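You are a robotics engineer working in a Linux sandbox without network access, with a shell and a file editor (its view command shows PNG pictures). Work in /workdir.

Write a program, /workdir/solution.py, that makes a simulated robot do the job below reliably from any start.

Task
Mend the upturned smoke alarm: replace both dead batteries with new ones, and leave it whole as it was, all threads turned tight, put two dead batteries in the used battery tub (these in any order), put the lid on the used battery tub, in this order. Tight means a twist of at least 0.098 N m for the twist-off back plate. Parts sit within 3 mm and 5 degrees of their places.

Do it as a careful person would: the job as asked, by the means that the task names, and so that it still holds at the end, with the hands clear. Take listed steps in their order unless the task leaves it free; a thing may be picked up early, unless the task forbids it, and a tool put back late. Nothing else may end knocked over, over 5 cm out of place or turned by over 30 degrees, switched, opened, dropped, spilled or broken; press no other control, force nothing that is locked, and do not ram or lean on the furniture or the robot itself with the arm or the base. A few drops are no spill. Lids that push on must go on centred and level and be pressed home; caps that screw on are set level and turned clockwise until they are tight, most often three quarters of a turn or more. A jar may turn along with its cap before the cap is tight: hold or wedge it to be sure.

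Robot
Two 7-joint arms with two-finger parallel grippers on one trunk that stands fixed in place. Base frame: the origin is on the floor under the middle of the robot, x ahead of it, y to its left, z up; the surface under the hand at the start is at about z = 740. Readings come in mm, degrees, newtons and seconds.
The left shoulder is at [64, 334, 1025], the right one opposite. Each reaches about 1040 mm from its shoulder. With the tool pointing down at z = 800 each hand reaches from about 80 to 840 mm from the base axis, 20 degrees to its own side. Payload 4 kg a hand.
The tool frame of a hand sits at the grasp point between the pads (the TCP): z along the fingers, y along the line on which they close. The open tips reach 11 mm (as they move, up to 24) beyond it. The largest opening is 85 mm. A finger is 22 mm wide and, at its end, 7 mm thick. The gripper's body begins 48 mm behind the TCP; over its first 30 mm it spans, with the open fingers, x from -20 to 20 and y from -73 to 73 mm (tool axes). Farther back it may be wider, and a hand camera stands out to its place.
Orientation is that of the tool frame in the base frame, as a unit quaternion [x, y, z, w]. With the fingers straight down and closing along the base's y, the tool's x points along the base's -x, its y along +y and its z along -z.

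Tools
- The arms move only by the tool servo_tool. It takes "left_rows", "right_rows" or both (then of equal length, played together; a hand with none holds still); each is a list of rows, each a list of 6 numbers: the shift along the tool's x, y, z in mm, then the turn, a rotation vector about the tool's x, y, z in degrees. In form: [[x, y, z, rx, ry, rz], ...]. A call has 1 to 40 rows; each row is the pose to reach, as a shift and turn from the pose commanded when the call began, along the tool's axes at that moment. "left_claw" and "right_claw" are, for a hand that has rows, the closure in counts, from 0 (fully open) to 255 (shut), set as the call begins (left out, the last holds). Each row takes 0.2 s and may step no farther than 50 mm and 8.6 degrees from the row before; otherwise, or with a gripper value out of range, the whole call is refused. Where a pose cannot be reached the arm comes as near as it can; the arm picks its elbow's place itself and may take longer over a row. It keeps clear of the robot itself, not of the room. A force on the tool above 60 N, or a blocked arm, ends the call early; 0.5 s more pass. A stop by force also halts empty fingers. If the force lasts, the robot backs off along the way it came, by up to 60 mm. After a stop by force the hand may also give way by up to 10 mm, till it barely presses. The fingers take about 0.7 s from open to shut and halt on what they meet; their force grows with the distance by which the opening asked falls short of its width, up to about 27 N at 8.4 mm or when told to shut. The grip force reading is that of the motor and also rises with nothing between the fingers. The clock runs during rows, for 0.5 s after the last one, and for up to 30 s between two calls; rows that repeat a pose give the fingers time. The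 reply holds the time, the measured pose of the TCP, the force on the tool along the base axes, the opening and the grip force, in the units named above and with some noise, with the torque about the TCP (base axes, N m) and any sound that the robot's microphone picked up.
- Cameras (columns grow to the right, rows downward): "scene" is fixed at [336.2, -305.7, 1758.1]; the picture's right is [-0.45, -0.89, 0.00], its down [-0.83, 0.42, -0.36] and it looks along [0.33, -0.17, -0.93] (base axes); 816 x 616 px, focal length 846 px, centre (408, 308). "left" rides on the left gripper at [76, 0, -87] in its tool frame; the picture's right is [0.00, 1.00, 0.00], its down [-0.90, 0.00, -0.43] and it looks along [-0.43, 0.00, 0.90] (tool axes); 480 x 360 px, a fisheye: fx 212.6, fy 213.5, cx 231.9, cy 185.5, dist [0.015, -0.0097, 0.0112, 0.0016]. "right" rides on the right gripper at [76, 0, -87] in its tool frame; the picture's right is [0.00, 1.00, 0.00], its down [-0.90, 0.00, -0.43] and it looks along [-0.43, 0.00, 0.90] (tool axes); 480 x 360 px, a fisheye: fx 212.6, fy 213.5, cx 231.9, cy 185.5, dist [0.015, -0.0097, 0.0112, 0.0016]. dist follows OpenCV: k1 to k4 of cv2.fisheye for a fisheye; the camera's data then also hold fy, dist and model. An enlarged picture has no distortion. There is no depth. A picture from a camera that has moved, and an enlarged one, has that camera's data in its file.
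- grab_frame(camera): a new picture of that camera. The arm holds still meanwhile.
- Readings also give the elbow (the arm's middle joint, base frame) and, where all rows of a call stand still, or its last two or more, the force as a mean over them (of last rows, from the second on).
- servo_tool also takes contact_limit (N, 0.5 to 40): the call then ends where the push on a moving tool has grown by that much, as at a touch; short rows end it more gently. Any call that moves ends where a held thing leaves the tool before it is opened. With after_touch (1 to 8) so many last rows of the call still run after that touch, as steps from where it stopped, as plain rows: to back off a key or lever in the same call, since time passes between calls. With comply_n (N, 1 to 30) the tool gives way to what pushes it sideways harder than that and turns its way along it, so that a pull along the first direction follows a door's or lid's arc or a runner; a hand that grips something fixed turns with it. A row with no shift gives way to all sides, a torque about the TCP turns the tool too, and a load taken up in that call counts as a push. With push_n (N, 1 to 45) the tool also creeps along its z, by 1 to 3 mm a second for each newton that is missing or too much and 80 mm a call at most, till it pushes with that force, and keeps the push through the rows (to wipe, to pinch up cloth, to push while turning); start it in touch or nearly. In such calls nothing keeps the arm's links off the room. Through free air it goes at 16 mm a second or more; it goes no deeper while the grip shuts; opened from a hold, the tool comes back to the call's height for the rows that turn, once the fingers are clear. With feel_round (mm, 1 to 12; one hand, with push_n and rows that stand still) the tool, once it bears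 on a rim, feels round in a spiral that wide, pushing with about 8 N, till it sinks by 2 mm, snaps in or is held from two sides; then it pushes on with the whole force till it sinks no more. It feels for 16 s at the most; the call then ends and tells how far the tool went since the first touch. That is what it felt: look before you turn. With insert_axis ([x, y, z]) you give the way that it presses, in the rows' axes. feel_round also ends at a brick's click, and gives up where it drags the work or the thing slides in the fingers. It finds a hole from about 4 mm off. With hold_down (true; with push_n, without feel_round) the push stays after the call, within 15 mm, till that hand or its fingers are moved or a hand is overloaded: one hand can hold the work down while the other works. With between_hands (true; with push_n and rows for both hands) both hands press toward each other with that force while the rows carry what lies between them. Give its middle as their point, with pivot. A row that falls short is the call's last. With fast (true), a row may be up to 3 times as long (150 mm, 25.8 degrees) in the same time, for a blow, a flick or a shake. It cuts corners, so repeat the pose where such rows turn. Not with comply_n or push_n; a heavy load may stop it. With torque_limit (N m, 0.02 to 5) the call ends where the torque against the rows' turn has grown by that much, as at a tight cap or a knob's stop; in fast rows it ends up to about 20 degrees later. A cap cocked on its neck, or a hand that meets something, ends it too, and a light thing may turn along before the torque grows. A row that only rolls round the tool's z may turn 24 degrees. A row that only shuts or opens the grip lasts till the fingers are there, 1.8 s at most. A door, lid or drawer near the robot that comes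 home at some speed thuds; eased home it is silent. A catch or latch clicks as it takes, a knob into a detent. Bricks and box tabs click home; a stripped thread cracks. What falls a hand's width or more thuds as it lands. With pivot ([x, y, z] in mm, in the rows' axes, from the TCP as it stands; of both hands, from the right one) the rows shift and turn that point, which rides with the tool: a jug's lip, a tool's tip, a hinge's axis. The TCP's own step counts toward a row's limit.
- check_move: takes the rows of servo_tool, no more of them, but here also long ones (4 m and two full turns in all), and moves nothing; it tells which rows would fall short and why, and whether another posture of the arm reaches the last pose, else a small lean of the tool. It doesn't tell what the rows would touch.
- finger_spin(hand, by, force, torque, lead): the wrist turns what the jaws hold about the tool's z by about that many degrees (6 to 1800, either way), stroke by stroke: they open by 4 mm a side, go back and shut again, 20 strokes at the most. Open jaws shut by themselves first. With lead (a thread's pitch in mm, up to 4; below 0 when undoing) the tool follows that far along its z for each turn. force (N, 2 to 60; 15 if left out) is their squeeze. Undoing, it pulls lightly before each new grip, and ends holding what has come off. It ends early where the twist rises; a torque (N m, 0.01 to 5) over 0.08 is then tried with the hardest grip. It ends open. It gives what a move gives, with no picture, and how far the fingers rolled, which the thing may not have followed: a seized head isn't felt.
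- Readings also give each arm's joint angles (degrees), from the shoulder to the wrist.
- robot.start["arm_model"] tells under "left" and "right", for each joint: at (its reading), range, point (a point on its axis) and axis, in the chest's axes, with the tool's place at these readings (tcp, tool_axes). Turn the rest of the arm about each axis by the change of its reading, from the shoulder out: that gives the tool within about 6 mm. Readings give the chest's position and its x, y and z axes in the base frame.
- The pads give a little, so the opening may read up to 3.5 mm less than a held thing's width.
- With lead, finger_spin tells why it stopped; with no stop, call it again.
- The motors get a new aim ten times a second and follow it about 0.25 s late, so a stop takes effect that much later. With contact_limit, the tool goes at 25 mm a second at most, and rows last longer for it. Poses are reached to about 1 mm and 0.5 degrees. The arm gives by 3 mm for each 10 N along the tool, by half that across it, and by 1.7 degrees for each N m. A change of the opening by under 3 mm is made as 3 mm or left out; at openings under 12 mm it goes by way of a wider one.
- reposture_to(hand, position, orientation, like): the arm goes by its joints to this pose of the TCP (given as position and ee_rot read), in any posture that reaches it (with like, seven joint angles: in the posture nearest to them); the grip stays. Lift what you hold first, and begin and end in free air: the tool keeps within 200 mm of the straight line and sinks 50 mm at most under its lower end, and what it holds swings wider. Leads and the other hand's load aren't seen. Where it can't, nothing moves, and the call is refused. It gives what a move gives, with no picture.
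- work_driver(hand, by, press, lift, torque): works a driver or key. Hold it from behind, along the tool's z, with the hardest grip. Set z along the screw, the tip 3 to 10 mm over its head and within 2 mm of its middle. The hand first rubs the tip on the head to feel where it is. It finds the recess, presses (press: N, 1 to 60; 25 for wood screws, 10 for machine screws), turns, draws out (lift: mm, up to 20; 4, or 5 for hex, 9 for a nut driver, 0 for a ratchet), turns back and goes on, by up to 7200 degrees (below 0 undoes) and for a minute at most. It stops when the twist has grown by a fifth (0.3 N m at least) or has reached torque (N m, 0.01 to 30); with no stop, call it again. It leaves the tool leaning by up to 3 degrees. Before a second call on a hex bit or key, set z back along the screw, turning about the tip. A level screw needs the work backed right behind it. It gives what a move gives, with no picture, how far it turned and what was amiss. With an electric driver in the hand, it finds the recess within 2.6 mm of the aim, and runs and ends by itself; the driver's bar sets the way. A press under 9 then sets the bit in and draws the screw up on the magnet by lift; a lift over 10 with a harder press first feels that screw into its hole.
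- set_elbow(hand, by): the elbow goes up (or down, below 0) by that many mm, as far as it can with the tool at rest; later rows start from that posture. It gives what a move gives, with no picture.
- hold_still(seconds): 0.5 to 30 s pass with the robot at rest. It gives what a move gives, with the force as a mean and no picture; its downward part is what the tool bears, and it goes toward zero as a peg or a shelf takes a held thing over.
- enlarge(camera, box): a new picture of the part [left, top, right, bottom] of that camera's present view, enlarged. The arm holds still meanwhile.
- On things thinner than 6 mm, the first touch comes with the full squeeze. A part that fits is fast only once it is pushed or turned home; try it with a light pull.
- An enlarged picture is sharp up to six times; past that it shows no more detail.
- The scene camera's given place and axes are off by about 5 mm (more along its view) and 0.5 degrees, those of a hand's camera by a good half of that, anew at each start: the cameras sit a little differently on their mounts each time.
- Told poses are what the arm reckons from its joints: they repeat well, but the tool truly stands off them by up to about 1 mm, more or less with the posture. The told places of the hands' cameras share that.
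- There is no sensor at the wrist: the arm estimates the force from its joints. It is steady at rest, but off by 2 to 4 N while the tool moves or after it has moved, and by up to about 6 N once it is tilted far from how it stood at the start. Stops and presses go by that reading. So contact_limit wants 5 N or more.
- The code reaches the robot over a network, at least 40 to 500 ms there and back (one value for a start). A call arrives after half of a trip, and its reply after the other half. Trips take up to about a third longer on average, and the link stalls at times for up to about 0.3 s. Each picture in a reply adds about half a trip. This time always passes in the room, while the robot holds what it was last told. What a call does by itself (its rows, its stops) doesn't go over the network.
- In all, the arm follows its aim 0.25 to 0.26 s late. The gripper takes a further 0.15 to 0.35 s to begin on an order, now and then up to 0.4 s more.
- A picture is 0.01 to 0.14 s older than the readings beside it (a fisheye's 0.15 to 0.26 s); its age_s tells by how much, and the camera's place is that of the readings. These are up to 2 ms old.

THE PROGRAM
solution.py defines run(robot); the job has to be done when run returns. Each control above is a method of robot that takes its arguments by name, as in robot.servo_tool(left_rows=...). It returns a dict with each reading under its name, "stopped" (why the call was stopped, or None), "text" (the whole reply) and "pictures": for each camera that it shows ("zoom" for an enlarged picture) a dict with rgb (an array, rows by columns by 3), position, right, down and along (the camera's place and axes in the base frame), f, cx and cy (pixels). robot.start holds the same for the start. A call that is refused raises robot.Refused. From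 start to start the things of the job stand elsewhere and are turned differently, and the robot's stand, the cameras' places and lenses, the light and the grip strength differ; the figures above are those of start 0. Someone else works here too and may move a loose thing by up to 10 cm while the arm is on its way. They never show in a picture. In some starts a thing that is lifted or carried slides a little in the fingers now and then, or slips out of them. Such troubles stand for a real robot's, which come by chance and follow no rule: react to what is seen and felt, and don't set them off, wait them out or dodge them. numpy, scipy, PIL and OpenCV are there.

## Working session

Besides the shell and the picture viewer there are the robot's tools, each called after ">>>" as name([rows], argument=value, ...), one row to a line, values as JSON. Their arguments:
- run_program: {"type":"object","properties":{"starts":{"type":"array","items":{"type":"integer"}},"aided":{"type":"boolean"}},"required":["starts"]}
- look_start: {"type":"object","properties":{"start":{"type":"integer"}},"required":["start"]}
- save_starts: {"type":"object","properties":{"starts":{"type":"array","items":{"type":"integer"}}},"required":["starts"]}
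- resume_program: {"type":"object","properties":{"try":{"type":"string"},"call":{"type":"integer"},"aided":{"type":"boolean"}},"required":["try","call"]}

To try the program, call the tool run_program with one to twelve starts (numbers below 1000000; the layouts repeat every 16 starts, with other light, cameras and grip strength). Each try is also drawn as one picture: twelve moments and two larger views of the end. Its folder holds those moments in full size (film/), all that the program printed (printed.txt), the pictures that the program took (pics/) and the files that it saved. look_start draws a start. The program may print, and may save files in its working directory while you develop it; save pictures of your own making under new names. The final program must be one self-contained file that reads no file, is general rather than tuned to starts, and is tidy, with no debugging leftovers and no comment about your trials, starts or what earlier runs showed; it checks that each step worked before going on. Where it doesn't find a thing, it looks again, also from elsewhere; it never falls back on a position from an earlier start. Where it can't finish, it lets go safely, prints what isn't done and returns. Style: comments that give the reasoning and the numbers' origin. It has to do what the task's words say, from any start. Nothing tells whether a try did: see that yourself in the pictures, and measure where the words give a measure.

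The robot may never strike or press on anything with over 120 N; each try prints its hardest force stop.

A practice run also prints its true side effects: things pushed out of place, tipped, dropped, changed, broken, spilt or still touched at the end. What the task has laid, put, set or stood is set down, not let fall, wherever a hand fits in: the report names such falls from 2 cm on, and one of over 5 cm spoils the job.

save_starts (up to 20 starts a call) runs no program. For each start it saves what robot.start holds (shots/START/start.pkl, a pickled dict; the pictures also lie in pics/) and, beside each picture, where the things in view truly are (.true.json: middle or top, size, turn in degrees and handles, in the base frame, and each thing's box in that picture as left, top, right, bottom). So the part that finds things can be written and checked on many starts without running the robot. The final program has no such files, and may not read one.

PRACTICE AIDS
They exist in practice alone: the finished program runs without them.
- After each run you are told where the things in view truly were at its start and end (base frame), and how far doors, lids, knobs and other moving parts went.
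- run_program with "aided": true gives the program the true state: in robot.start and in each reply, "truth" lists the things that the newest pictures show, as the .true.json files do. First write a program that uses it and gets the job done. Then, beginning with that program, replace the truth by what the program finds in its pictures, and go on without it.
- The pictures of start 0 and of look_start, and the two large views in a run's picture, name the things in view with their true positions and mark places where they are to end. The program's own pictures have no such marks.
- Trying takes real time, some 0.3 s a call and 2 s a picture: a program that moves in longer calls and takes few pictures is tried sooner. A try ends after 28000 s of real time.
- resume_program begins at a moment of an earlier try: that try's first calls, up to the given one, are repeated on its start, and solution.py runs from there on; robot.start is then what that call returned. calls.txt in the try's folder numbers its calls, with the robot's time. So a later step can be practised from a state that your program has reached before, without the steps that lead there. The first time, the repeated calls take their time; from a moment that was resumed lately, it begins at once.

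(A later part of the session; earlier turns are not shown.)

View /workdir/runs/043_start2007/film.png

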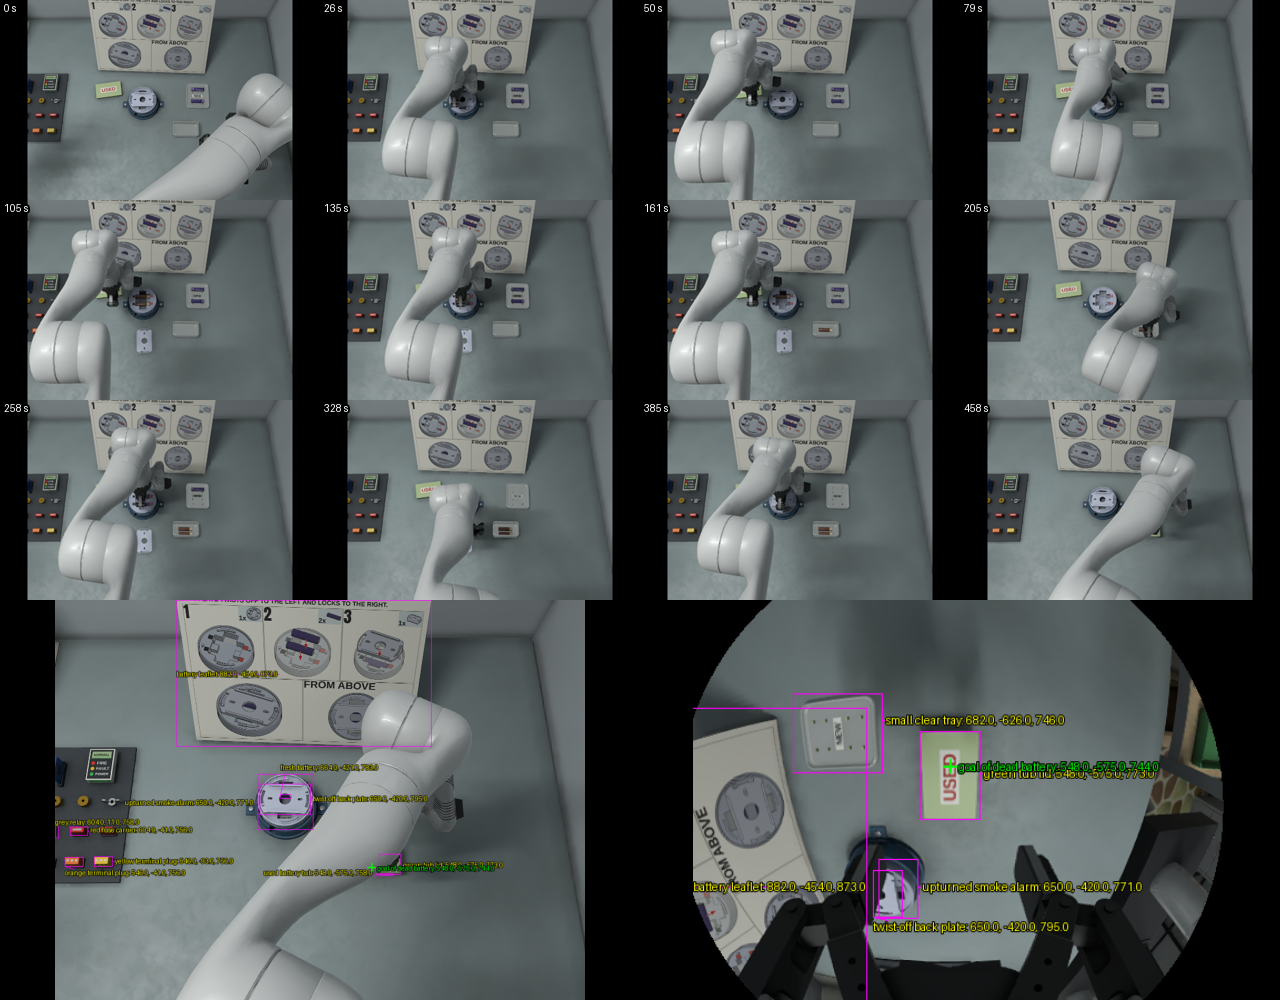

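>>> run_program(starts=[2012,2013,2014,2015,3004,3005,3006,3007,3015,3016,3017,3018])

```text
start 2012: the program ran to its end; ended at 789 s after 445 calls; force stops 0; side effects: none; picture: runs/044_start2012/film.png
truly, at the start (base frame, mm): fresh battery middle [513.0, -544.0, 751.0], turned -95.0 degrees; fresh battery middle [561.0, -548.0, 751.0], turned 85.0 degrees; twist-off back plate middle [650.0, -420.0, 795.0], turned -90.0 degrees; used battery tub top [407.0, -392.0, 744.0], turned -16.0 degrees; used battery tub middle [407.0, -392.0, 758.0], turned -16.0 degrees; small clear tray middle [537.0, -546.0, 746.0], turned -95.0 degrees; white terminal plug middle [546.0, 11.0, 756.0], turned -90.0 degrees; orange terminal plug middle [546.0, -41.0, 756.0], turned -90.0 degrees; upturned smoke alarm middle [650.0, -420.0, 771.0], turned -90.0 degrees; blue terminal plug middle [546.0, 63.0, 756.0], turned -90.0 degrees; yellow terminal plug middle [546.0, -93.0, 756.0], turned -90.0 degrees; grey relay middle [604.0, 11.0, 758.0], turned -90.0 degrees; red fuse carrier middle [604.0, -41.0, 756.0], turned -90.0 degrees; grey relay middle [604.0, 63.0, 758.0], turned -90.0 degrees; red fuse carrier middle [604.0, -93.0, 756.0], turned -90.0 degrees; dark parts holder middle [645.0, -15.0, 748.0], turned -90.0 degrees
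truly, at the end (base frame, mm): fresh battery middle [664.0, -421.0, 783.0], turned -92.0 degrees; fresh battery middle [635.0, -420.0, 783.0], turned -91.0 degrees; twist-off back plate middle [650.0, -420.0, 795.0], turned -92.0 degrees; dead battery middle [415.0, -388.0, 751.0], turned -15.0 degrees; dead battery middle [410.0, -407.0, 751.0], turned -16.0 degrees; used battery tub top [412.0, -393.0, 744.0], turned -17.0 degrees; used battery tub middle [412.0, -393.0, 758.0], turned -17.0 degrees; green tub lid middle [693.0, -261.0, 745.0], turned 75.0 degrees; upturned smoke alarm middle [650.0, -420.0, 771.0], turned -92.0 degrees; wing nut middle [662.0, -93.0, 755.0], turned -90.0 degrees; red fuse carrier middle [604.0, -93.0, 756.0], turned -90.0 degrees; display unit middle [733.0, -67.0, 757.0], turned -90.0 degrees; battery leaflet middle [868.0, -437.0, 873.0], turned -93.0 degrees; yellow terminal plug middle [546.0, -93.0, 756.0], turned -90.0 degrees; brass thumb nut middle [662.0, -41.0, 753.0], turned -90.0 degrees; red fuse carrier middle [604.0, -41.0, 756.0], turned -90.0 degrees
While trying to put the lid on the tub: it slipped out of the fingers
While trying to put the lid on the tub: the lid doesn't snap on
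While trying to put the lid on the tub: it slipped out of the fingers
While trying to put the lid on the tub: the lid doesn't snap on
While trying to put the lid on the tub: the lid doesn't snap on
While trying to put the lid on the tub: the lid doesn't snap on
While trying to put the lid on the tub: the lid doesn't snap on
While trying to put the lid on the tub: the lid doesn't snap on
Not done: put the lid on the tub

start 2013: the program ran to its end; ended at 450 s after 267 calls; force stops 0; side effects: none; picture: runs/044_start2013/film.png
truly, at the start (base frame, mm): fresh battery middle [655.0, -555.0, 751.0], turned -90.0 degrees; fresh battery middle [703.0, -554.0, 751.0], turned 90.0 degrees; twist-off back plate middle [650.0, -420.0, 795.0], turned -90.0 degrees; dead battery middle [664.0, -421.0, 783.0], turned -90.0 degrees; used battery tub top [573.0, -236.0, 744.0], turned 62.0 degrees; used battery tub middle [573.0, -236.0, 758.0], turned 62.0 degrees; upturned smoke alarm middle [650.0, -420.0, 771.0], turned -90.0 degrees; orange terminal plug middle [546.0, -41.0, 756.0], turned -90.0 degrees; white terminal plug middle [546.0, 11.0, 756.0], turned -90.0 degrees; yellow terminal plug middle [546.0, -93.0, 756.0], turned -90.0 degrees; small clear tray middle [679.0, -555.0, 746.0], turned -90.0 degrees; blue terminal plug middle [546.0, 63.0, 756.0], turned -90.0 degrees; red fuse carrier middle [604.0, -41.0, 756.0], turned -90.0 degrees; grey relay middle [604.0, 11.0, 758.0], turned -90.0 degrees; red fuse carrier middle [604.0, -93.0, 756.0], turned -90.0 degrees; grey relay middle [604.0, 63.0, 758.0], turned -90.0 degrees
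truly, at the end (base frame, mm): fresh battery middle [635.0, -420.0, 783.0], turned -91.0 degrees; fresh battery middle [664.0, -421.0, 783.0], turned -91.0 degrees; twist-off back plate middle [650.0, -420.0, 795.0], turned -92.0 degrees; used battery tub top [573.0, -236.0, 744.0], turned 62.0 degrees; used battery tub middle [573.0, -236.0, 758.0], turned 62.0 degrees; green tub lid middle [573.0, -236.0, 773.0], turned -118.0 degrees; yellow terminal plug middle [546.0, -93.0, 756.0], turned -90.0 degrees; red fuse carrier middle [604.0, -93.0, 756.0], turned -90.0 degrees; wing nut middle [662.0, -93.0, 755.0], turned -90.0 degrees; upturned smoke alarm middle [650.0, -420.0, 771.0], turned -91.0 degrees; orange terminal plug middle [546.0, -41.0, 756.0], turned -90.0 degrees; red fuse carrier middle [604.0, -41.0, 756.0], turned -90.0 degrees; brass thumb nut middle [662.0, -41.0, 753.0], turned -90.0 degrees; display unit middle [733.0, -67.0, 757.0], turned -90.0 degrees; dark parts holder middle [645.0, -15.0, 748.0], turned -90.0 degrees; grey relay middle [604.0, 11.0, 758.0], turned -90.0 degrees
The job is done.

start 2014: the program ran to its end; ended at 464 s after 251 calls; force stops 0; side effects: none; picture: runs/044_start2014/film.png
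truly, at the start (base frame, mm): fresh battery middle [549.0, -504.0, 751.0], turned -114.0 degrees; fresh battery middle [593.0, -523.0, 751.0], turned 66.0 degrees; twist-off back plate middle [700.0, -420.0, 795.0], turned -90.0 degrees; dead battery middle [714.0, -421.0, 783.0], turned -90.0 degrees; used battery tub top [540.0, -256.0, 744.0], turned 78.0 degrees; used battery tub middle [540.0, -256.0, 758.0], turned 78.0 degrees; yellow terminal plug middle [596.0, -93.0, 756.0], turned -90.0 degrees; orange terminal plug middle [596.0, -41.0, 756.0], turned -90.0 degrees; white terminal plug middle [596.0, 11.0, 756.0], turned -90.0 degrees; red fuse carrier middle [654.0, -93.0, 756.0], turned -90.0 degrees; red fuse carrier middle [654.0, -41.0, 756.0], turned -90.0 degrees; blue terminal plug middle [596.0, 63.0, 756.0], turned -90.0 degrees; grey relay middle [654.0, 11.0, 758.0], turned -90.0 degrees; grey relay middle [654.0, 63.0, 758.0], turned -90.0 degrees; wing nut middle [712.0, -93.0, 755.0], turned -90.0 degrees; brass thumb nut middle [712.0, -41.0, 753.0], turned -90.0 degrees
truly, at the end (base frame, mm): fresh battery middle [685.0, -420.0, 783.0], turned -91.0 degrees; fresh battery middle [714.0, -421.0, 783.0], turned -92.0 degrees; twist-off back plate middle [700.0, -420.0, 795.0], turned -93.0 degrees; used battery tub top [540.0, -256.0, 744.0], turned 77.0 degrees; used battery tub middle [540.0, -256.0, 758.0], turned 77.0 degrees; green tub lid middle [540.0, -256.0, 773.0], turned -103.0 degrees; yellow terminal plug middle [596.0, -93.0, 756.0], turned -90.0 degrees; red fuse carrier middle [654.0, -93.0, 756.0], turned -90.0 degrees; upturned smoke alarm middle [700.0, -420.0, 771.0], turned -92.0 degrees; orange terminal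 plug middle [596.0, -41.0, 756.0], turned -90.0 degrees; wing nut middle [712.0, -93.0, 755.0], turned -90.0 degrees; red fuse carrier middle [654.0, -41.0, 756.0], turned -90.0 degrees; small clear tray middle [571.0, -513.0, 746.0], turned -114.0 degrees; white terminal plug middle [596.0, 11.0, 756.0], turned -90.0 degrees; brass thumb nut middle [712.0, -41.0, 753.0], turned -90.0 degrees; grey relay middle [654.0, 11.0, 758.0], turned -90.0 degrees
The job is done.

start 2015: the program ran to its end; ended at 431 s after 250 calls; force stops 0; side effects: none; picture: runs/044_start2015/film.png
truly, at the start (base frame, mm): fresh battery middle [557.0, -598.0, 751.0], turned -53.0 degrees; fresh battery middle [596.0, -570.0, 751.0], turned 127.0 degrees; twist-off back plate middle [650.0, -420.0, 795.0], turned -90.0 degrees; dead battery middle [664.0, -421.0, 783.0], turned -90.0 degrees; used battery tub top [500.0, -338.0, 744.0], turned 48.0 degrees; used battery tub middle [500.0, -338.0, 758.0], turned 48.0 degrees; yellow terminal plug middle [546.0, -93.0, 756.0], turned -90.0 degrees; orange terminal plug middle [546.0, -41.0, 756.0], turned -90.0 degrees; white terminal plug middle [546.0, 11.0, 756.0], turned -90.0 degrees; red fuse carrier middle [604.0, -93.0, 756.0], turned -90.0 degrees; red fuse carrier middle [604.0, -41.0, 756.0], turned -90.0 degrees; grey relay middle [604.0, 11.0, 758.0], turned -90.0 degrees; blue terminal plug middle [546.0, 63.0, 756.0], turned -90.0 degrees; grey relay middle [604.0, 63.0, 758.0], turned -90.0 degrees; wing nut middle [662.0, -93.0, 755.0], turned -90.0 degrees; brass thumb nut middle [662.0, -41.0, 753.0], turned -90.0 degrees
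truly, at the end (base frame, mm): fresh battery middle [664.0, -421.0, 783.0], turned -91.0 degrees; fresh battery middle [635.0, -420.0, 783.0], turned -92.0 degrees; twist-off back plate middle [650.0, -420.0, 795.0], turned -92.0 degrees; used battery tub top [504.0, -339.0, 744.0], turned 48.0 degrees; used battery tub middle [504.0, -339.0, 758.0], turned 48.0 degrees; green tub lid middle [504.0, -339.0, 773.0], turned 48.0 degrees; upturned smoke alarm middle [650.0, -420.0, 771.0], turned -92.0 degrees; yellow terminal plug middle [546.0, -93.0, 756.0], turned -90.0 degrees; small clear tray middle [577.0, -584.0, 746.0], turned -53.0 degrees; red fuse carrier middle [604.0, -93.0, 756.0], turned -90.0 degrees; blue terminal plug middle [546.0, 63.0, 756.0], turned -90.0 degrees; wing nut middle [662.0, -93.0, 755.0], turned -90.0 degrees; white terminal plug middle [546.0, 11.0, 756.0], turned -90.0 degrees; orange terminal plug middle [546.0, -41.0, 756.0], turned -90.0 degrees; red fuse carrier middle [604.0, -41.0, 756.0], turned -90.0 degrees; grey relay middle [604.0, 63.0, 758.0], turned -90.0 degrees
The job is done.

start 3004: the program ran to its end; ended at 468 s after 253 calls; force stops 0; side effects: none; picture: runs/044_start3004/film.png
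truly, at the start (base frame, mm): fresh battery middle [513.0, -544.0, 751.0], turned -95.0 degrees; fresh battery middle [561.0, -548.0, 751.0], turned 85.0 degrees; twist-off back plate middle [650.0, -420.0, 795.0], turned -90.0 degrees; dead battery middle [664.0, -421.0, 783.0], turned -90.0 degrees; used battery tub top [407.0, -392.0, 744.0], turned -16.0 degrees; used battery tub middle [407.0, -392.0, 758.0], turned -16.0 degrees; orange terminal plug middle [546.0, -41.0, 756.0], turned -90.0 degrees; white terminal plug middle [546.0, 11.0, 756.0], turned -90.0 degrees; yellow terminal plug middle [546.0, -93.0, 756.0], turned -90.0 degrees; blue terminal plug middle [546.0, 63.0, 756.0], turned -90.0 degrees; red fuse carrier middle [604.0, -41.0, 756.0], turned -90.0 degrees; grey relay middle [604.0, 11.0, 758.0], turned -90.0 degrees; red fuse carrier middle [604.0, -93.0, 756.0], turned -90.0 degrees; grey relay middle [604.0, 63.0, 758.0], turned -90.0 degrees; dark parts holder middle [645.0, -15.0, 748.0], turned -90.0 degrees; brass thumb nut middle [662.0, -41.0, 753.0], turned -90.0 degrees
truly, at the end (base frame, mm): fresh battery middle [635.0, -420.0, 783.0], turned -91.0 degrees; fresh battery middle [664.0, -421.0, 783.0], turned -90.0 degrees; twist-off back plate middle [650.0, -420.0, 795.0], turned -92.0 degrees; used battery tub top [408.0, -392.0, 744.0], turned -16.0 degrees; used battery tub middle [408.0, -392.0, 758.0], turned -16.0 degrees; green tub lid middle [408.0, -392.0, 773.0], turned -16.0 degrees; small clear tray middle [538.0, -546.0, 746.0], turned -95.0 degrees; upturned smoke alarm middle [650.0, -420.0, 771.0], turned -92.0 degrees; blue terminal plug middle [546.0, 63.0, 756.0], turned -90.0 degrees; white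 terminal plug middle [546.0, 11.0, 756.0], turned -90.0 degrees; orange terminal plug middle [546.0, -41.0, 756.0], turned -90.0 degrees; grey relay middle [604.0, 63.0, 758.0], turned -90.0 degrees; yellow terminal plug middle [546.0, -93.0, 756.0], turned -90.0 degrees; grey relay middle [604.0, 11.0, 758.0], turned -90.0 degrees; red fuse carrier middle [604.0, -41.0, 756.0], turned -90.0 degrees; red fuse carrier middle [604.0, -93.0, 756.0], turned -90.0 degrees
The job is done.

start 3005: the program ran to its end; ended at 467 s after 259 calls; force stops 0; side effects: none; picture: runs/044_start3005/film.png
truly, at the start (base frame, mm): fresh battery middle [655.0, -555.0, 751.0], turned -90.0 degrees; fresh battery middle [703.0, -554.0, 751.0], turned 90.0 degrees; twist-off back plate middle [650.0, -420.0, 795.0], turned -90.0 degrees; dead battery middle [665.0, -421.0, 783.0], turned -90.0 degrees; used battery tub top [573.0, -236.0, 744.0], turned 62.0 degrees; used battery tub middle [573.0, -236.0, 758.0], turned 62.0 degrees; orange terminal plug middle [546.0, -41.0, 756.0], turned -90.0 degrees; yellow terminal plug middle [546.0, -93.0, 756.0], turned -90.0 degrees; white terminal plug middle [546.0, 11.0, 756.0], turned -90.0 degrees; blue terminal plug middle [546.0, 63.0, 756.0], turned -90.0 degrees; red fuse carrier middle [604.0, -41.0, 756.0], turned -90.0 degrees; grey relay middle [604.0, 11.0, 758.0], turned -90.0 degrees; red fuse carrier middle [604.0, -93.0, 756.0], turned -90.0 degrees; grey relay middle [604.0, 63.0, 758.0], turned -90.0 degrees; upturned smoke alarm middle [650.0, -420.0, 771.0], turned -90.0 degrees; dark parts holder middle [645.0, -15.0, 748.0], turned -90.0 degrees
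truly, at the end (base frame, mm): fresh battery middle [636.0, -420.0, 783.0], turned -91.0 degrees; fresh battery middle [665.0, -421.0, 783.0], turned -91.0 degrees; twist-off back plate middle [650.0, -420.0, 795.0], turned -92.0 degrees; used battery tub top [573.0, -237.0, 744.0], turned 62.0 degrees; used battery tub middle [573.0, -237.0, 758.0], turned 62.0 degrees; green tub lid middle [573.0, -237.0, 773.0], turned -118.0 degrees; yellow terminal plug middle [546.0, -93.0, 756.0], turned -90.0 degrees; red fuse carrier middle [604.0, -93.0, 756.0], turned -90.0 degrees; wing nut middle [662.0, -93.0, 755.0], turned -90.0 degrees; upturned smoke alarm middle [650.0, -420.0, 771.0], turned -91.0 degrees; orange terminal plug middle [546.0, -41.0, 756.0], turned -90.0 degrees; red fuse carrier middle [604.0, -41.0, 756.0], turned -90.0 degrees; brass thumb nut middle [662.0, -41.0, 753.0], turned -90.0 degrees; display unit middle [733.0, -67.0, 757.0], turned -90.0 degrees; dark parts holder middle [645.0, -15.0, 748.0], turned -90.0 degrees; grey relay middle [604.0, 11.0, 758.0], turned -90.0 degrees
While trying to take the back plate off: it slipped out of the fingers
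The job is done.

start 3006: the program ran to its end; ended at 439 s after 265 calls; force stops 0; side effects: none; picture: runs/044_start3006/film.png
truly, at the start (base frame, mm): fresh battery middle [550.0, -503.0, 751.0], turned -114.0 degrees; fresh battery middle [593.0, -523.0, 751.0], turned 66.0 degrees; twist-off back plate middle [700.0, -420.0, 795.0], turned -90.0 degrees; used battery tub top [540.0, -256.0, 744.0], turned 78.0 degrees; used battery tub middle [540.0, -256.0, 758.0], turned 78.0 degrees; small clear tray middle [571.0, -513.0, 746.0], turned -114.0 degrees; orange terminal plug middle [596.0, -41.0, 756.0], turned -90.0 degrees; yellow terminal plug middle [596.0, -93.0, 756.0], turned -90.0 degrees; white terminal plug middle [596.0, 11.0, 756.0], turned -90.0 degrees; blue terminal plug middle [596.0, 63.0, 756.0], turned -90.0 degrees; red fuse carrier middle [654.0, -41.0, 756.0], turned -90.0 degrees; red fuse carrier middle [654.0, -93.0, 756.0], turned -90.0 degrees; grey relay middle [654.0, 11.0, 758.0], turned -90.0 degrees; grey relay middle [654.0, 63.0, 758.0], turned -90.0 degrees; brass thumb nut middle [712.0, -41.0, 753.0], turned -90.0 degrees; wing nut middle [712.0, -93.0, 755.0], turned -90.0 degrees
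truly, at the end (base frame, mm): fresh battery middle [686.0, -420.0, 783.0], turned -91.0 degrees; fresh battery middle [715.0, -421.0, 783.0], turned -91.0 degrees; twist-off back plate middle [700.0, -420.0, 795.0], turned -93.0 degrees; used battery tub top [577.0, -208.0, 744.0], turned 78.0 degrees; used battery tub middle [577.0, -208.0, 758.0], turned 78.0 degrees; green tub lid middle [577.0, -208.0, 773.0], turned -102.0 degrees; yellow terminal plug middle [596.0, -93.0, 756.0], turned -90.0 degrees; red fuse carrier middle [654.0, -93.0, 756.0], turned -90.0 degrees; orange terminal plug middle [596.0, -41.0, 756.0], turned -90.0 degrees; wing nut middle [712.0, -93.0, 755.0], turned -90.0 degrees; red fuse carrier middle [654.0, -41.0, 756.0], turned -90.0 degrees; brass thumb nut middle [712.0, -41.0, 753.0], turned -90.0 degrees; white terminal plug middle [596.0, 11.0, 756.0], turned -90.0 degrees; grey relay middle [654.0, 11.0, 758.0], turned -90.0 degrees; upturned smoke alarm middle [700.0, -420.0, 771.0], turned -91.0 degrees; dark parts holder middle [695.0, -15.0, 748.0], turned -90.0 degrees
The job is done.

start 3007: the program ran to its end; ended at 502 s after 266 calls; force stops 0; side effects: none; picture: runs/044_start3007/film.png
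truly, at the start (base frame, mm): fresh battery middle [557.0, -598.0, 751.0], turned -53.0 degrees; fresh battery middle [596.0, -570.0, 751.0], turned 127.0 degrees; twist-off back plate middle [650.0, -420.0, 795.0], turned -90.0 degrees; dead battery middle [664.0, -421.0, 783.0], turned -90.0 degrees; used battery tub top [500.0, -338.0, 744.0], turned 48.0 degrees; used battery tub middle [500.0, -338.0, 758.0], turned 48.0 degrees; yellow terminal plug middle [546.0, -93.0, 756.0], turned -90.0 degrees; orange terminal plug middle [546.0, -41.0, 756.0], turned -90.0 degrees; small clear tray middle [577.0, -584.0, 746.0], turned -53.0 degrees; white terminal plug middle [546.0, 11.0, 756.0], turned -90.0 degrees; red fuse carrier middle [604.0, -93.0, 756.0], turned -90.0 degrees; red fuse carrier middle [604.0, -41.0, 756.0], turned -90.0 degrees; blue terminal plug middle [546.0, 63.0, 756.0], turned -90.0 degrees; grey relay middle [604.0, 11.0, 758.0], turned -90.0 degrees; grey relay middle [604.0, 63.0, 758.0], turned -90.0 degrees; brass thumb nut middle [662.0, -41.0, 753.0], turned -90.0 degrees
truly, at the end (base frame, mm): fresh battery middle [635.0, -420.0, 783.0], turned -92.0 degrees; fresh battery middle [664.0, -421.0, 783.0], turned -92.0 degrees; twist-off back plate middle [650.0, -420.0, 795.0], turned -92.0 degrees; used battery tub top [501.0, -338.0, 744.0], turned 48.0 degrees; used battery tub middle [501.0, -338.0, 758.0], turned 48.0 degrees; green tub lid middle [501.0, -338.0, 773.0], turned 48.0 degrees; upturned smoke alarm middle [650.0, -420.0, 771.0], turned -92.0 degrees; yellow terminal plug middle [546.0, -93.0, 756.0], turned -90.0 degrees; red fuse carrier middle [604.0, -93.0, 756.0], turned -90.0 degrees; small clear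 tray middle [577.0, -584.0, 746.0], turned -53.0 degrees; blue terminal plug middle [546.0, 63.0, 756.0], turned -90.0 degrees; wing nut middle [662.0, -93.0, 755.0], turned -90.0 degrees; white terminal plug middle [546.0, 11.0, 756.0], turned -90.0 degrees; orange terminal plug middle [546.0, -41.0, 756.0], turned -90.0 degrees; red fuse carrier middle [604.0, -41.0, 756.0], turned -90.0 degrees; grey relay middle [604.0, 63.0, 758.0], turned -90.0 degrees
The job is done.

start 3015: the program ran to its end; ended at 478 s after 263 calls; force stops 0; side effects: none; picture: runs/044_start3015/film.png
truly, at the start (base frame, mm): fresh battery middle [659.0, -625.0, 751.0], turned -92.0 degrees; fresh battery middle [707.0, -626.0, 751.0], turned 88.0 degrees; twist-off back plate middle [650.0, -420.0, 795.0], turned -90.0 degrees; dead battery middle [665.0, -421.0, 783.0], turned -90.0 degrees; used battery tub top [548.0, -574.0, 744.0], turned 89.0 degrees; used battery tub middle [548.0, -574.0, 758.0], turned 89.0 degrees; yellow terminal plug middle [546.0, -93.0, 756.0], turned -90.0 degrees; orange terminal plug middle [546.0, -41.0, 756.0], turned -90.0 degrees; red fuse carrier middle [604.0, -93.0, 756.0], turned -90.0 degrees; red fuse carrier middle [604.0, -41.0, 756.0], turned -90.0 degrees; white terminal plug middle [546.0, 11.0, 756.0], turned -90.0 degrees; grey relay middle [604.0, 11.0, 758.0], turned -90.0 degrees; wing nut middle [662.0, -93.0, 755.0], turned -90.0 degrees; brass thumb nut middle [662.0, -41.0, 753.0], turned -90.0 degrees; blue terminal plug middle [546.0, 63.0, 756.0], turned -90.0 degrees; dark parts holder middle [645.0, -15.0, 748.0], turned -90.0 degrees
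truly, at the end (base frame, mm): fresh battery middle [636.0, -420.0, 783.0], turned -91.0 degrees; fresh battery middle [665.0, -421.0, 783.0], turned -91.0 degrees; twist-off back plate middle [650.0, -420.0, 795.0], turned -93.0 degrees; used battery tub top [548.0, -575.0, 744.0], turned 89.0 degrees; used battery tub middle [548.0, -575.0, 758.0], turned 89.0 degrees; green tub lid middle [548.0, -575.0, 773.0], turned -91.0 degrees; small clear tray middle [683.0, -626.0, 746.0], turned -92.0 degrees; upturned smoke alarm middle [650.0, -420.0, 771.0], turned -92.0 degrees; blue terminal plug middle [546.0, 63.0, 756.0], turned -90.0 degrees; white terminal plug middle [546.0, 11.0, 756.0], turned -90.0 degrees; orange terminal plug middle [546.0, -41.0, 756.0], turned -90.0 degrees; battery leaflet middle [882.0, -454.0, 873.0], turned -93.0 degrees; grey relay middle [604.0, 63.0, 758.0], turned -90.0 degrees; grey relay middle [604.0, 11.0, 758.0], turned -90.0 degrees; yellow terminal plug middle [546.0, -93.0, 756.0], turned -90.0 degrees; red fuse carrier middle [604.0, -41.0, 756.0], turned -90.0 degrees
The job is done.

start 3016: the program ran to its end; ended at 459 s after 256 calls; force stops 0; side effects: none; picture: runs/044_start3016/film.png
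truly, at the start (base frame, mm): fresh battery middle [528.0, -602.0, 751.0], turned -100.0 degrees; fresh battery middle [575.0, -610.0, 751.0], turned 80.0 degrees; twist-off back plate middle [650.0, -420.0, 795.0], turned -90.0 degrees; dead battery middle [665.0, -421.0, 783.0], turned -90.0 degrees; used battery tub top [538.0, -234.0, 744.0], turned 165.0 degrees; used battery tub middle [538.0, -234.0, 758.0], turned 165.0 degrees; white terminal plug middle [546.0, 11.0, 756.0], turned -90.0 degrees; orange terminal plug middle [546.0, -41.0, 756.0], turned -90.0 degrees; blue terminal plug middle [546.0, 63.0, 756.0], turned -90.0 degrees; yellow terminal plug middle [546.0, -93.0, 756.0], turned -90.0 degrees; grey relay middle [604.0, 11.0, 758.0], turned -90.0 degrees; red fuse carrier middle [604.0, -41.0, 756.0], turned -90.0 degrees; grey relay middle [604.0, 63.0, 758.0], turned -90.0 degrees; red fuse carrier middle [604.0, -93.0, 756.0], turned -90.0 degrees; dark parts holder middle [645.0, -15.0, 748.0], turned -90.0 degrees; brass thumb nut middle [662.0, 11.0, 753.0], turned -90.0 degrees
truly, at the end (base frame, mm): fresh battery middle [665.0, -421.0, 783.0], turned -91.0 degrees; fresh battery middle [636.0, -420.0, 783.0], turned -92.0 degrees; twist-off back plate middle [650.0, -420.0, 795.0], turned -93.0 degrees; used battery tub top [538.0, -236.0, 744.0], turned 165.0 degrees; used battery tub middle [538.0, -236.0, 758.0], turned 165.0 degrees; green tub lid middle [538.0, -236.0, 773.0], turned -15.0 degrees; yellow terminal plug middle [546.0, -93.0, 756.0], turned -90.0 degrees; red fuse carrier middle [604.0, -93.0, 756.0], turned -90.0 degrees; wing nut middle [662.0, -93.0, 755.0], turned -90.0 degrees; orange terminal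 plug middle [546.0, -41.0, 756.0], turned -90.0 degrees; upturned smoke alarm middle [650.0, -420.0, 771.0], turned -91.0 degrees; red fuse carrier middle [604.0, -41.0, 756.0], turned -90.0 degrees; brass thumb nut middle [662.0, -41.0, 753.0], turned -90.0 degrees; white terminal plug middle [546.0, 11.0, 756.0], turned -90.0 degrees; grey relay middle [604.0, 11.0, 758.0], turned -90.0 degrees; dark parts holder middle [645.0, -15.0, 748.0], turned -90.0 degrees
The job is done.

start 3017: the program ran to its end; ended at 533 s after 262 calls; force stops 0; side effects: none; picture: runs/044_start3017/film.png
truly, at the start (base frame, mm): fresh battery middle [601.0, -552.0, 751.0], turned -121.0 degrees; fresh battery middle [642.0, -576.0, 751.0], turned 59.0 degrees; twist-off back plate middle [650.0, -420.0, 795.0], turned -90.0 degrees; dead battery middle [664.0, -421.0, 783.0], turned -90.0 degrees; used battery tub top [587.0, -230.0, 744.0], turned -168.0 degrees; used battery tub middle [587.0, -230.0, 758.0], turned -168.0 degrees; small clear tray middle [621.0, -564.0, 746.0], turned -121.0 degrees; upturned smoke alarm middle [650.0, -420.0, 771.0], turned -90.0 degrees; orange terminal plug middle [546.0, -41.0, 756.0], turned -90.0 degrees; white terminal plug middle [546.0, 11.0, 756.0], turned -90.0 degrees; yellow terminal plug middle [546.0, -93.0, 756.0], turned -90.0 degrees; blue terminal plug middle [546.0, 63.0, 756.0], turned -90.0 degrees; grey relay middle [604.0, 11.0, 758.0], turned -90.0 degrees; red fuse carrier middle [604.0, -41.0, 756.0], turned -90.0 degrees; grey relay middle [604.0, 63.0, 758.0], turned -90.0 degrees; red fuse carrier middle [604.0, -93.0, 756.0], turned -90.0 degrees
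truly, at the end (base frame, mm): fresh battery middle [636.0, -420.0, 783.0], turned -91.0 degrees; fresh battery middle [665.0, -421.0, 783.0], turned -91.0 degrees; twist-off back plate middle [650.0, -420.0, 795.0], turned -93.0 degrees; used battery tub top [587.0, -231.0, 744.0], turned -167.0 degrees; used battery tub middle [587.0, -231.0, 758.0], turned -167.0 degrees; green tub lid middle [587.0, -231.0, 773.0], turned 13.0 degrees; red fuse carrier middle [604.0, -93.0, 756.0], turned -90.0 degrees; yellow terminal plug middle [546.0, -93.0, 756.0], turned -90.0 degrees; wing nut middle [662.0, -93.0, 755.0], turned -90.0 degrees; upturned smoke alarm middle [650.0, -420.0, 771.0], turned -91.0 degrees; red fuse carrier middle [604.0, -41.0, 756.0], turned -90.0 degrees; orange terminal plug middle [546.0, -41.0, 756.0], turned -90.0 degrees; brass thumb nut middle [662.0, -41.0, 753.0], turned -90.0 degrees; display unit middle [733.0, -67.0, 757.0], turned -90.0 degrees; dark parts holder middle [645.0, -15.0, 748.0], turned -90.0 degrees; grey relay middle [604.0, 11.0, 758.0], turned -90.0 degrees
The job is done.

start 3018: the program ran to its end; ended at 472 s after 259 calls; force stops 0; side effects: none; picture: runs/044_start3018/film.png
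truly, at the start (base frame, mm): fresh battery middle [629.0, -619.0, 751.0], turned -70.0 degrees; fresh battery middle [674.0, -602.0, 751.0], turned 110.0 degrees; twist-off back plate middle [650.0, -470.0, 795.0], turned -90.0 degrees; dead battery middle [664.0, -471.0, 783.0], turned -90.0 degrees; used battery tub top [521.0, -656.0, 744.0], turned -81.0 degrees; used battery tub middle [521.0, -656.0, 758.0], turned -81.0 degrees; blue terminal plug middle [546.0, 13.0, 756.0], turned -90.0 degrees; white terminal plug middle [546.0, -39.0, 756.0], turned -90.0 degrees; orange terminal plug middle [546.0, -91.0, 756.0], turned -90.0 degrees; yellow terminal plug middle [546.0, -143.0, 756.0], turned -90.0 degrees; grey relay middle [604.0, 13.0, 758.0], turned -90.0 degrees; grey relay middle [604.0, -39.0, 758.0], turned -90.0 degrees; red fuse carrier middle [604.0, -91.0, 756.0], turned -90.0 degrees; red fuse carrier middle [604.0, -143.0, 756.0], turned -90.0 degrees; upturned smoke alarm middle [650.0, -470.0, 771.0], turned -90.0 degrees; small clear tray middle [652.0, -611.0, 746.0], turned -70.0 degrees
truly, at the end (base frame, mm): fresh battery middle [636.0, -470.0, 783.0], turned -91.0 degrees; fresh battery middle [664.0, -471.0, 783.0], turned -91.0 degrees; twist-off back plate middle [650.0, -470.0, 795.0], turned -92.0 degrees; used battery tub top [522.0, -658.0, 744.0], turned -80.0 degrees; used battery tub middle [522.0, -658.0, 758.0], turned -80.0 degrees; green tub lid middle [522.0, -658.0, 773.0], turned -80.0 degrees; small clear tray middle [652.0, -611.0, 746.0], turned -69.0 degrees; upturned smoke alarm middle [650.0, -470.0, 771.0], turned -92.0 degrees; blue terminal plug middle [546.0, 13.0, 756.0], turned -90.0 degrees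; white terminal plug middle [546.0, -39.0, 756.0], turned -90.0 degrees; grey relay middle [604.0, 13.0, 758.0], turned -90.0 degrees; orange terminal plug middle [546.0, -91.0, 756.0], turned -90.0 degrees; grey relay middle [604.0, -39.0, 758.0], turned -90.0 degrees; battery leaflet middle [884.0, -497.0, 873.0], turned -84.0 degrees; yellow terminal plug middle [546.0, -143.0, 756.0], turned -90.0 degrees; red fuse carrier middle [604.0, -91.0, 756.0], turned -90.0 degrees
The job is done.
```

```bash
cd /workdir; cat runs/043_start2007/printed.txt; for d in runs/043_start20*; do echo "== $d"; cat $d/printed.txt | head -8; done
```

```text
While trying to take the back plate off: it slipped out of the fingers
The job is done.
== runs/043_start2000
The job is done.
== runs/043_start2001
The job is done.
== runs/043_start2002
The job is done.
== runs/043_start2003
The job is done.
== runs/043_start2004
The job is done.
== runs/043_start2005
The job is done.
== runs/043_start2006
The job is done.
== runs/043_start2007
While trying to take the back plate off: it slipped out of the fingers
The job is done.
== runs/043_start2008
The job is done.
== runs/043_start2009
The job is done.
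== runs/043_start2010
The job is done.
== runs/043_start2011
The job is done.
```

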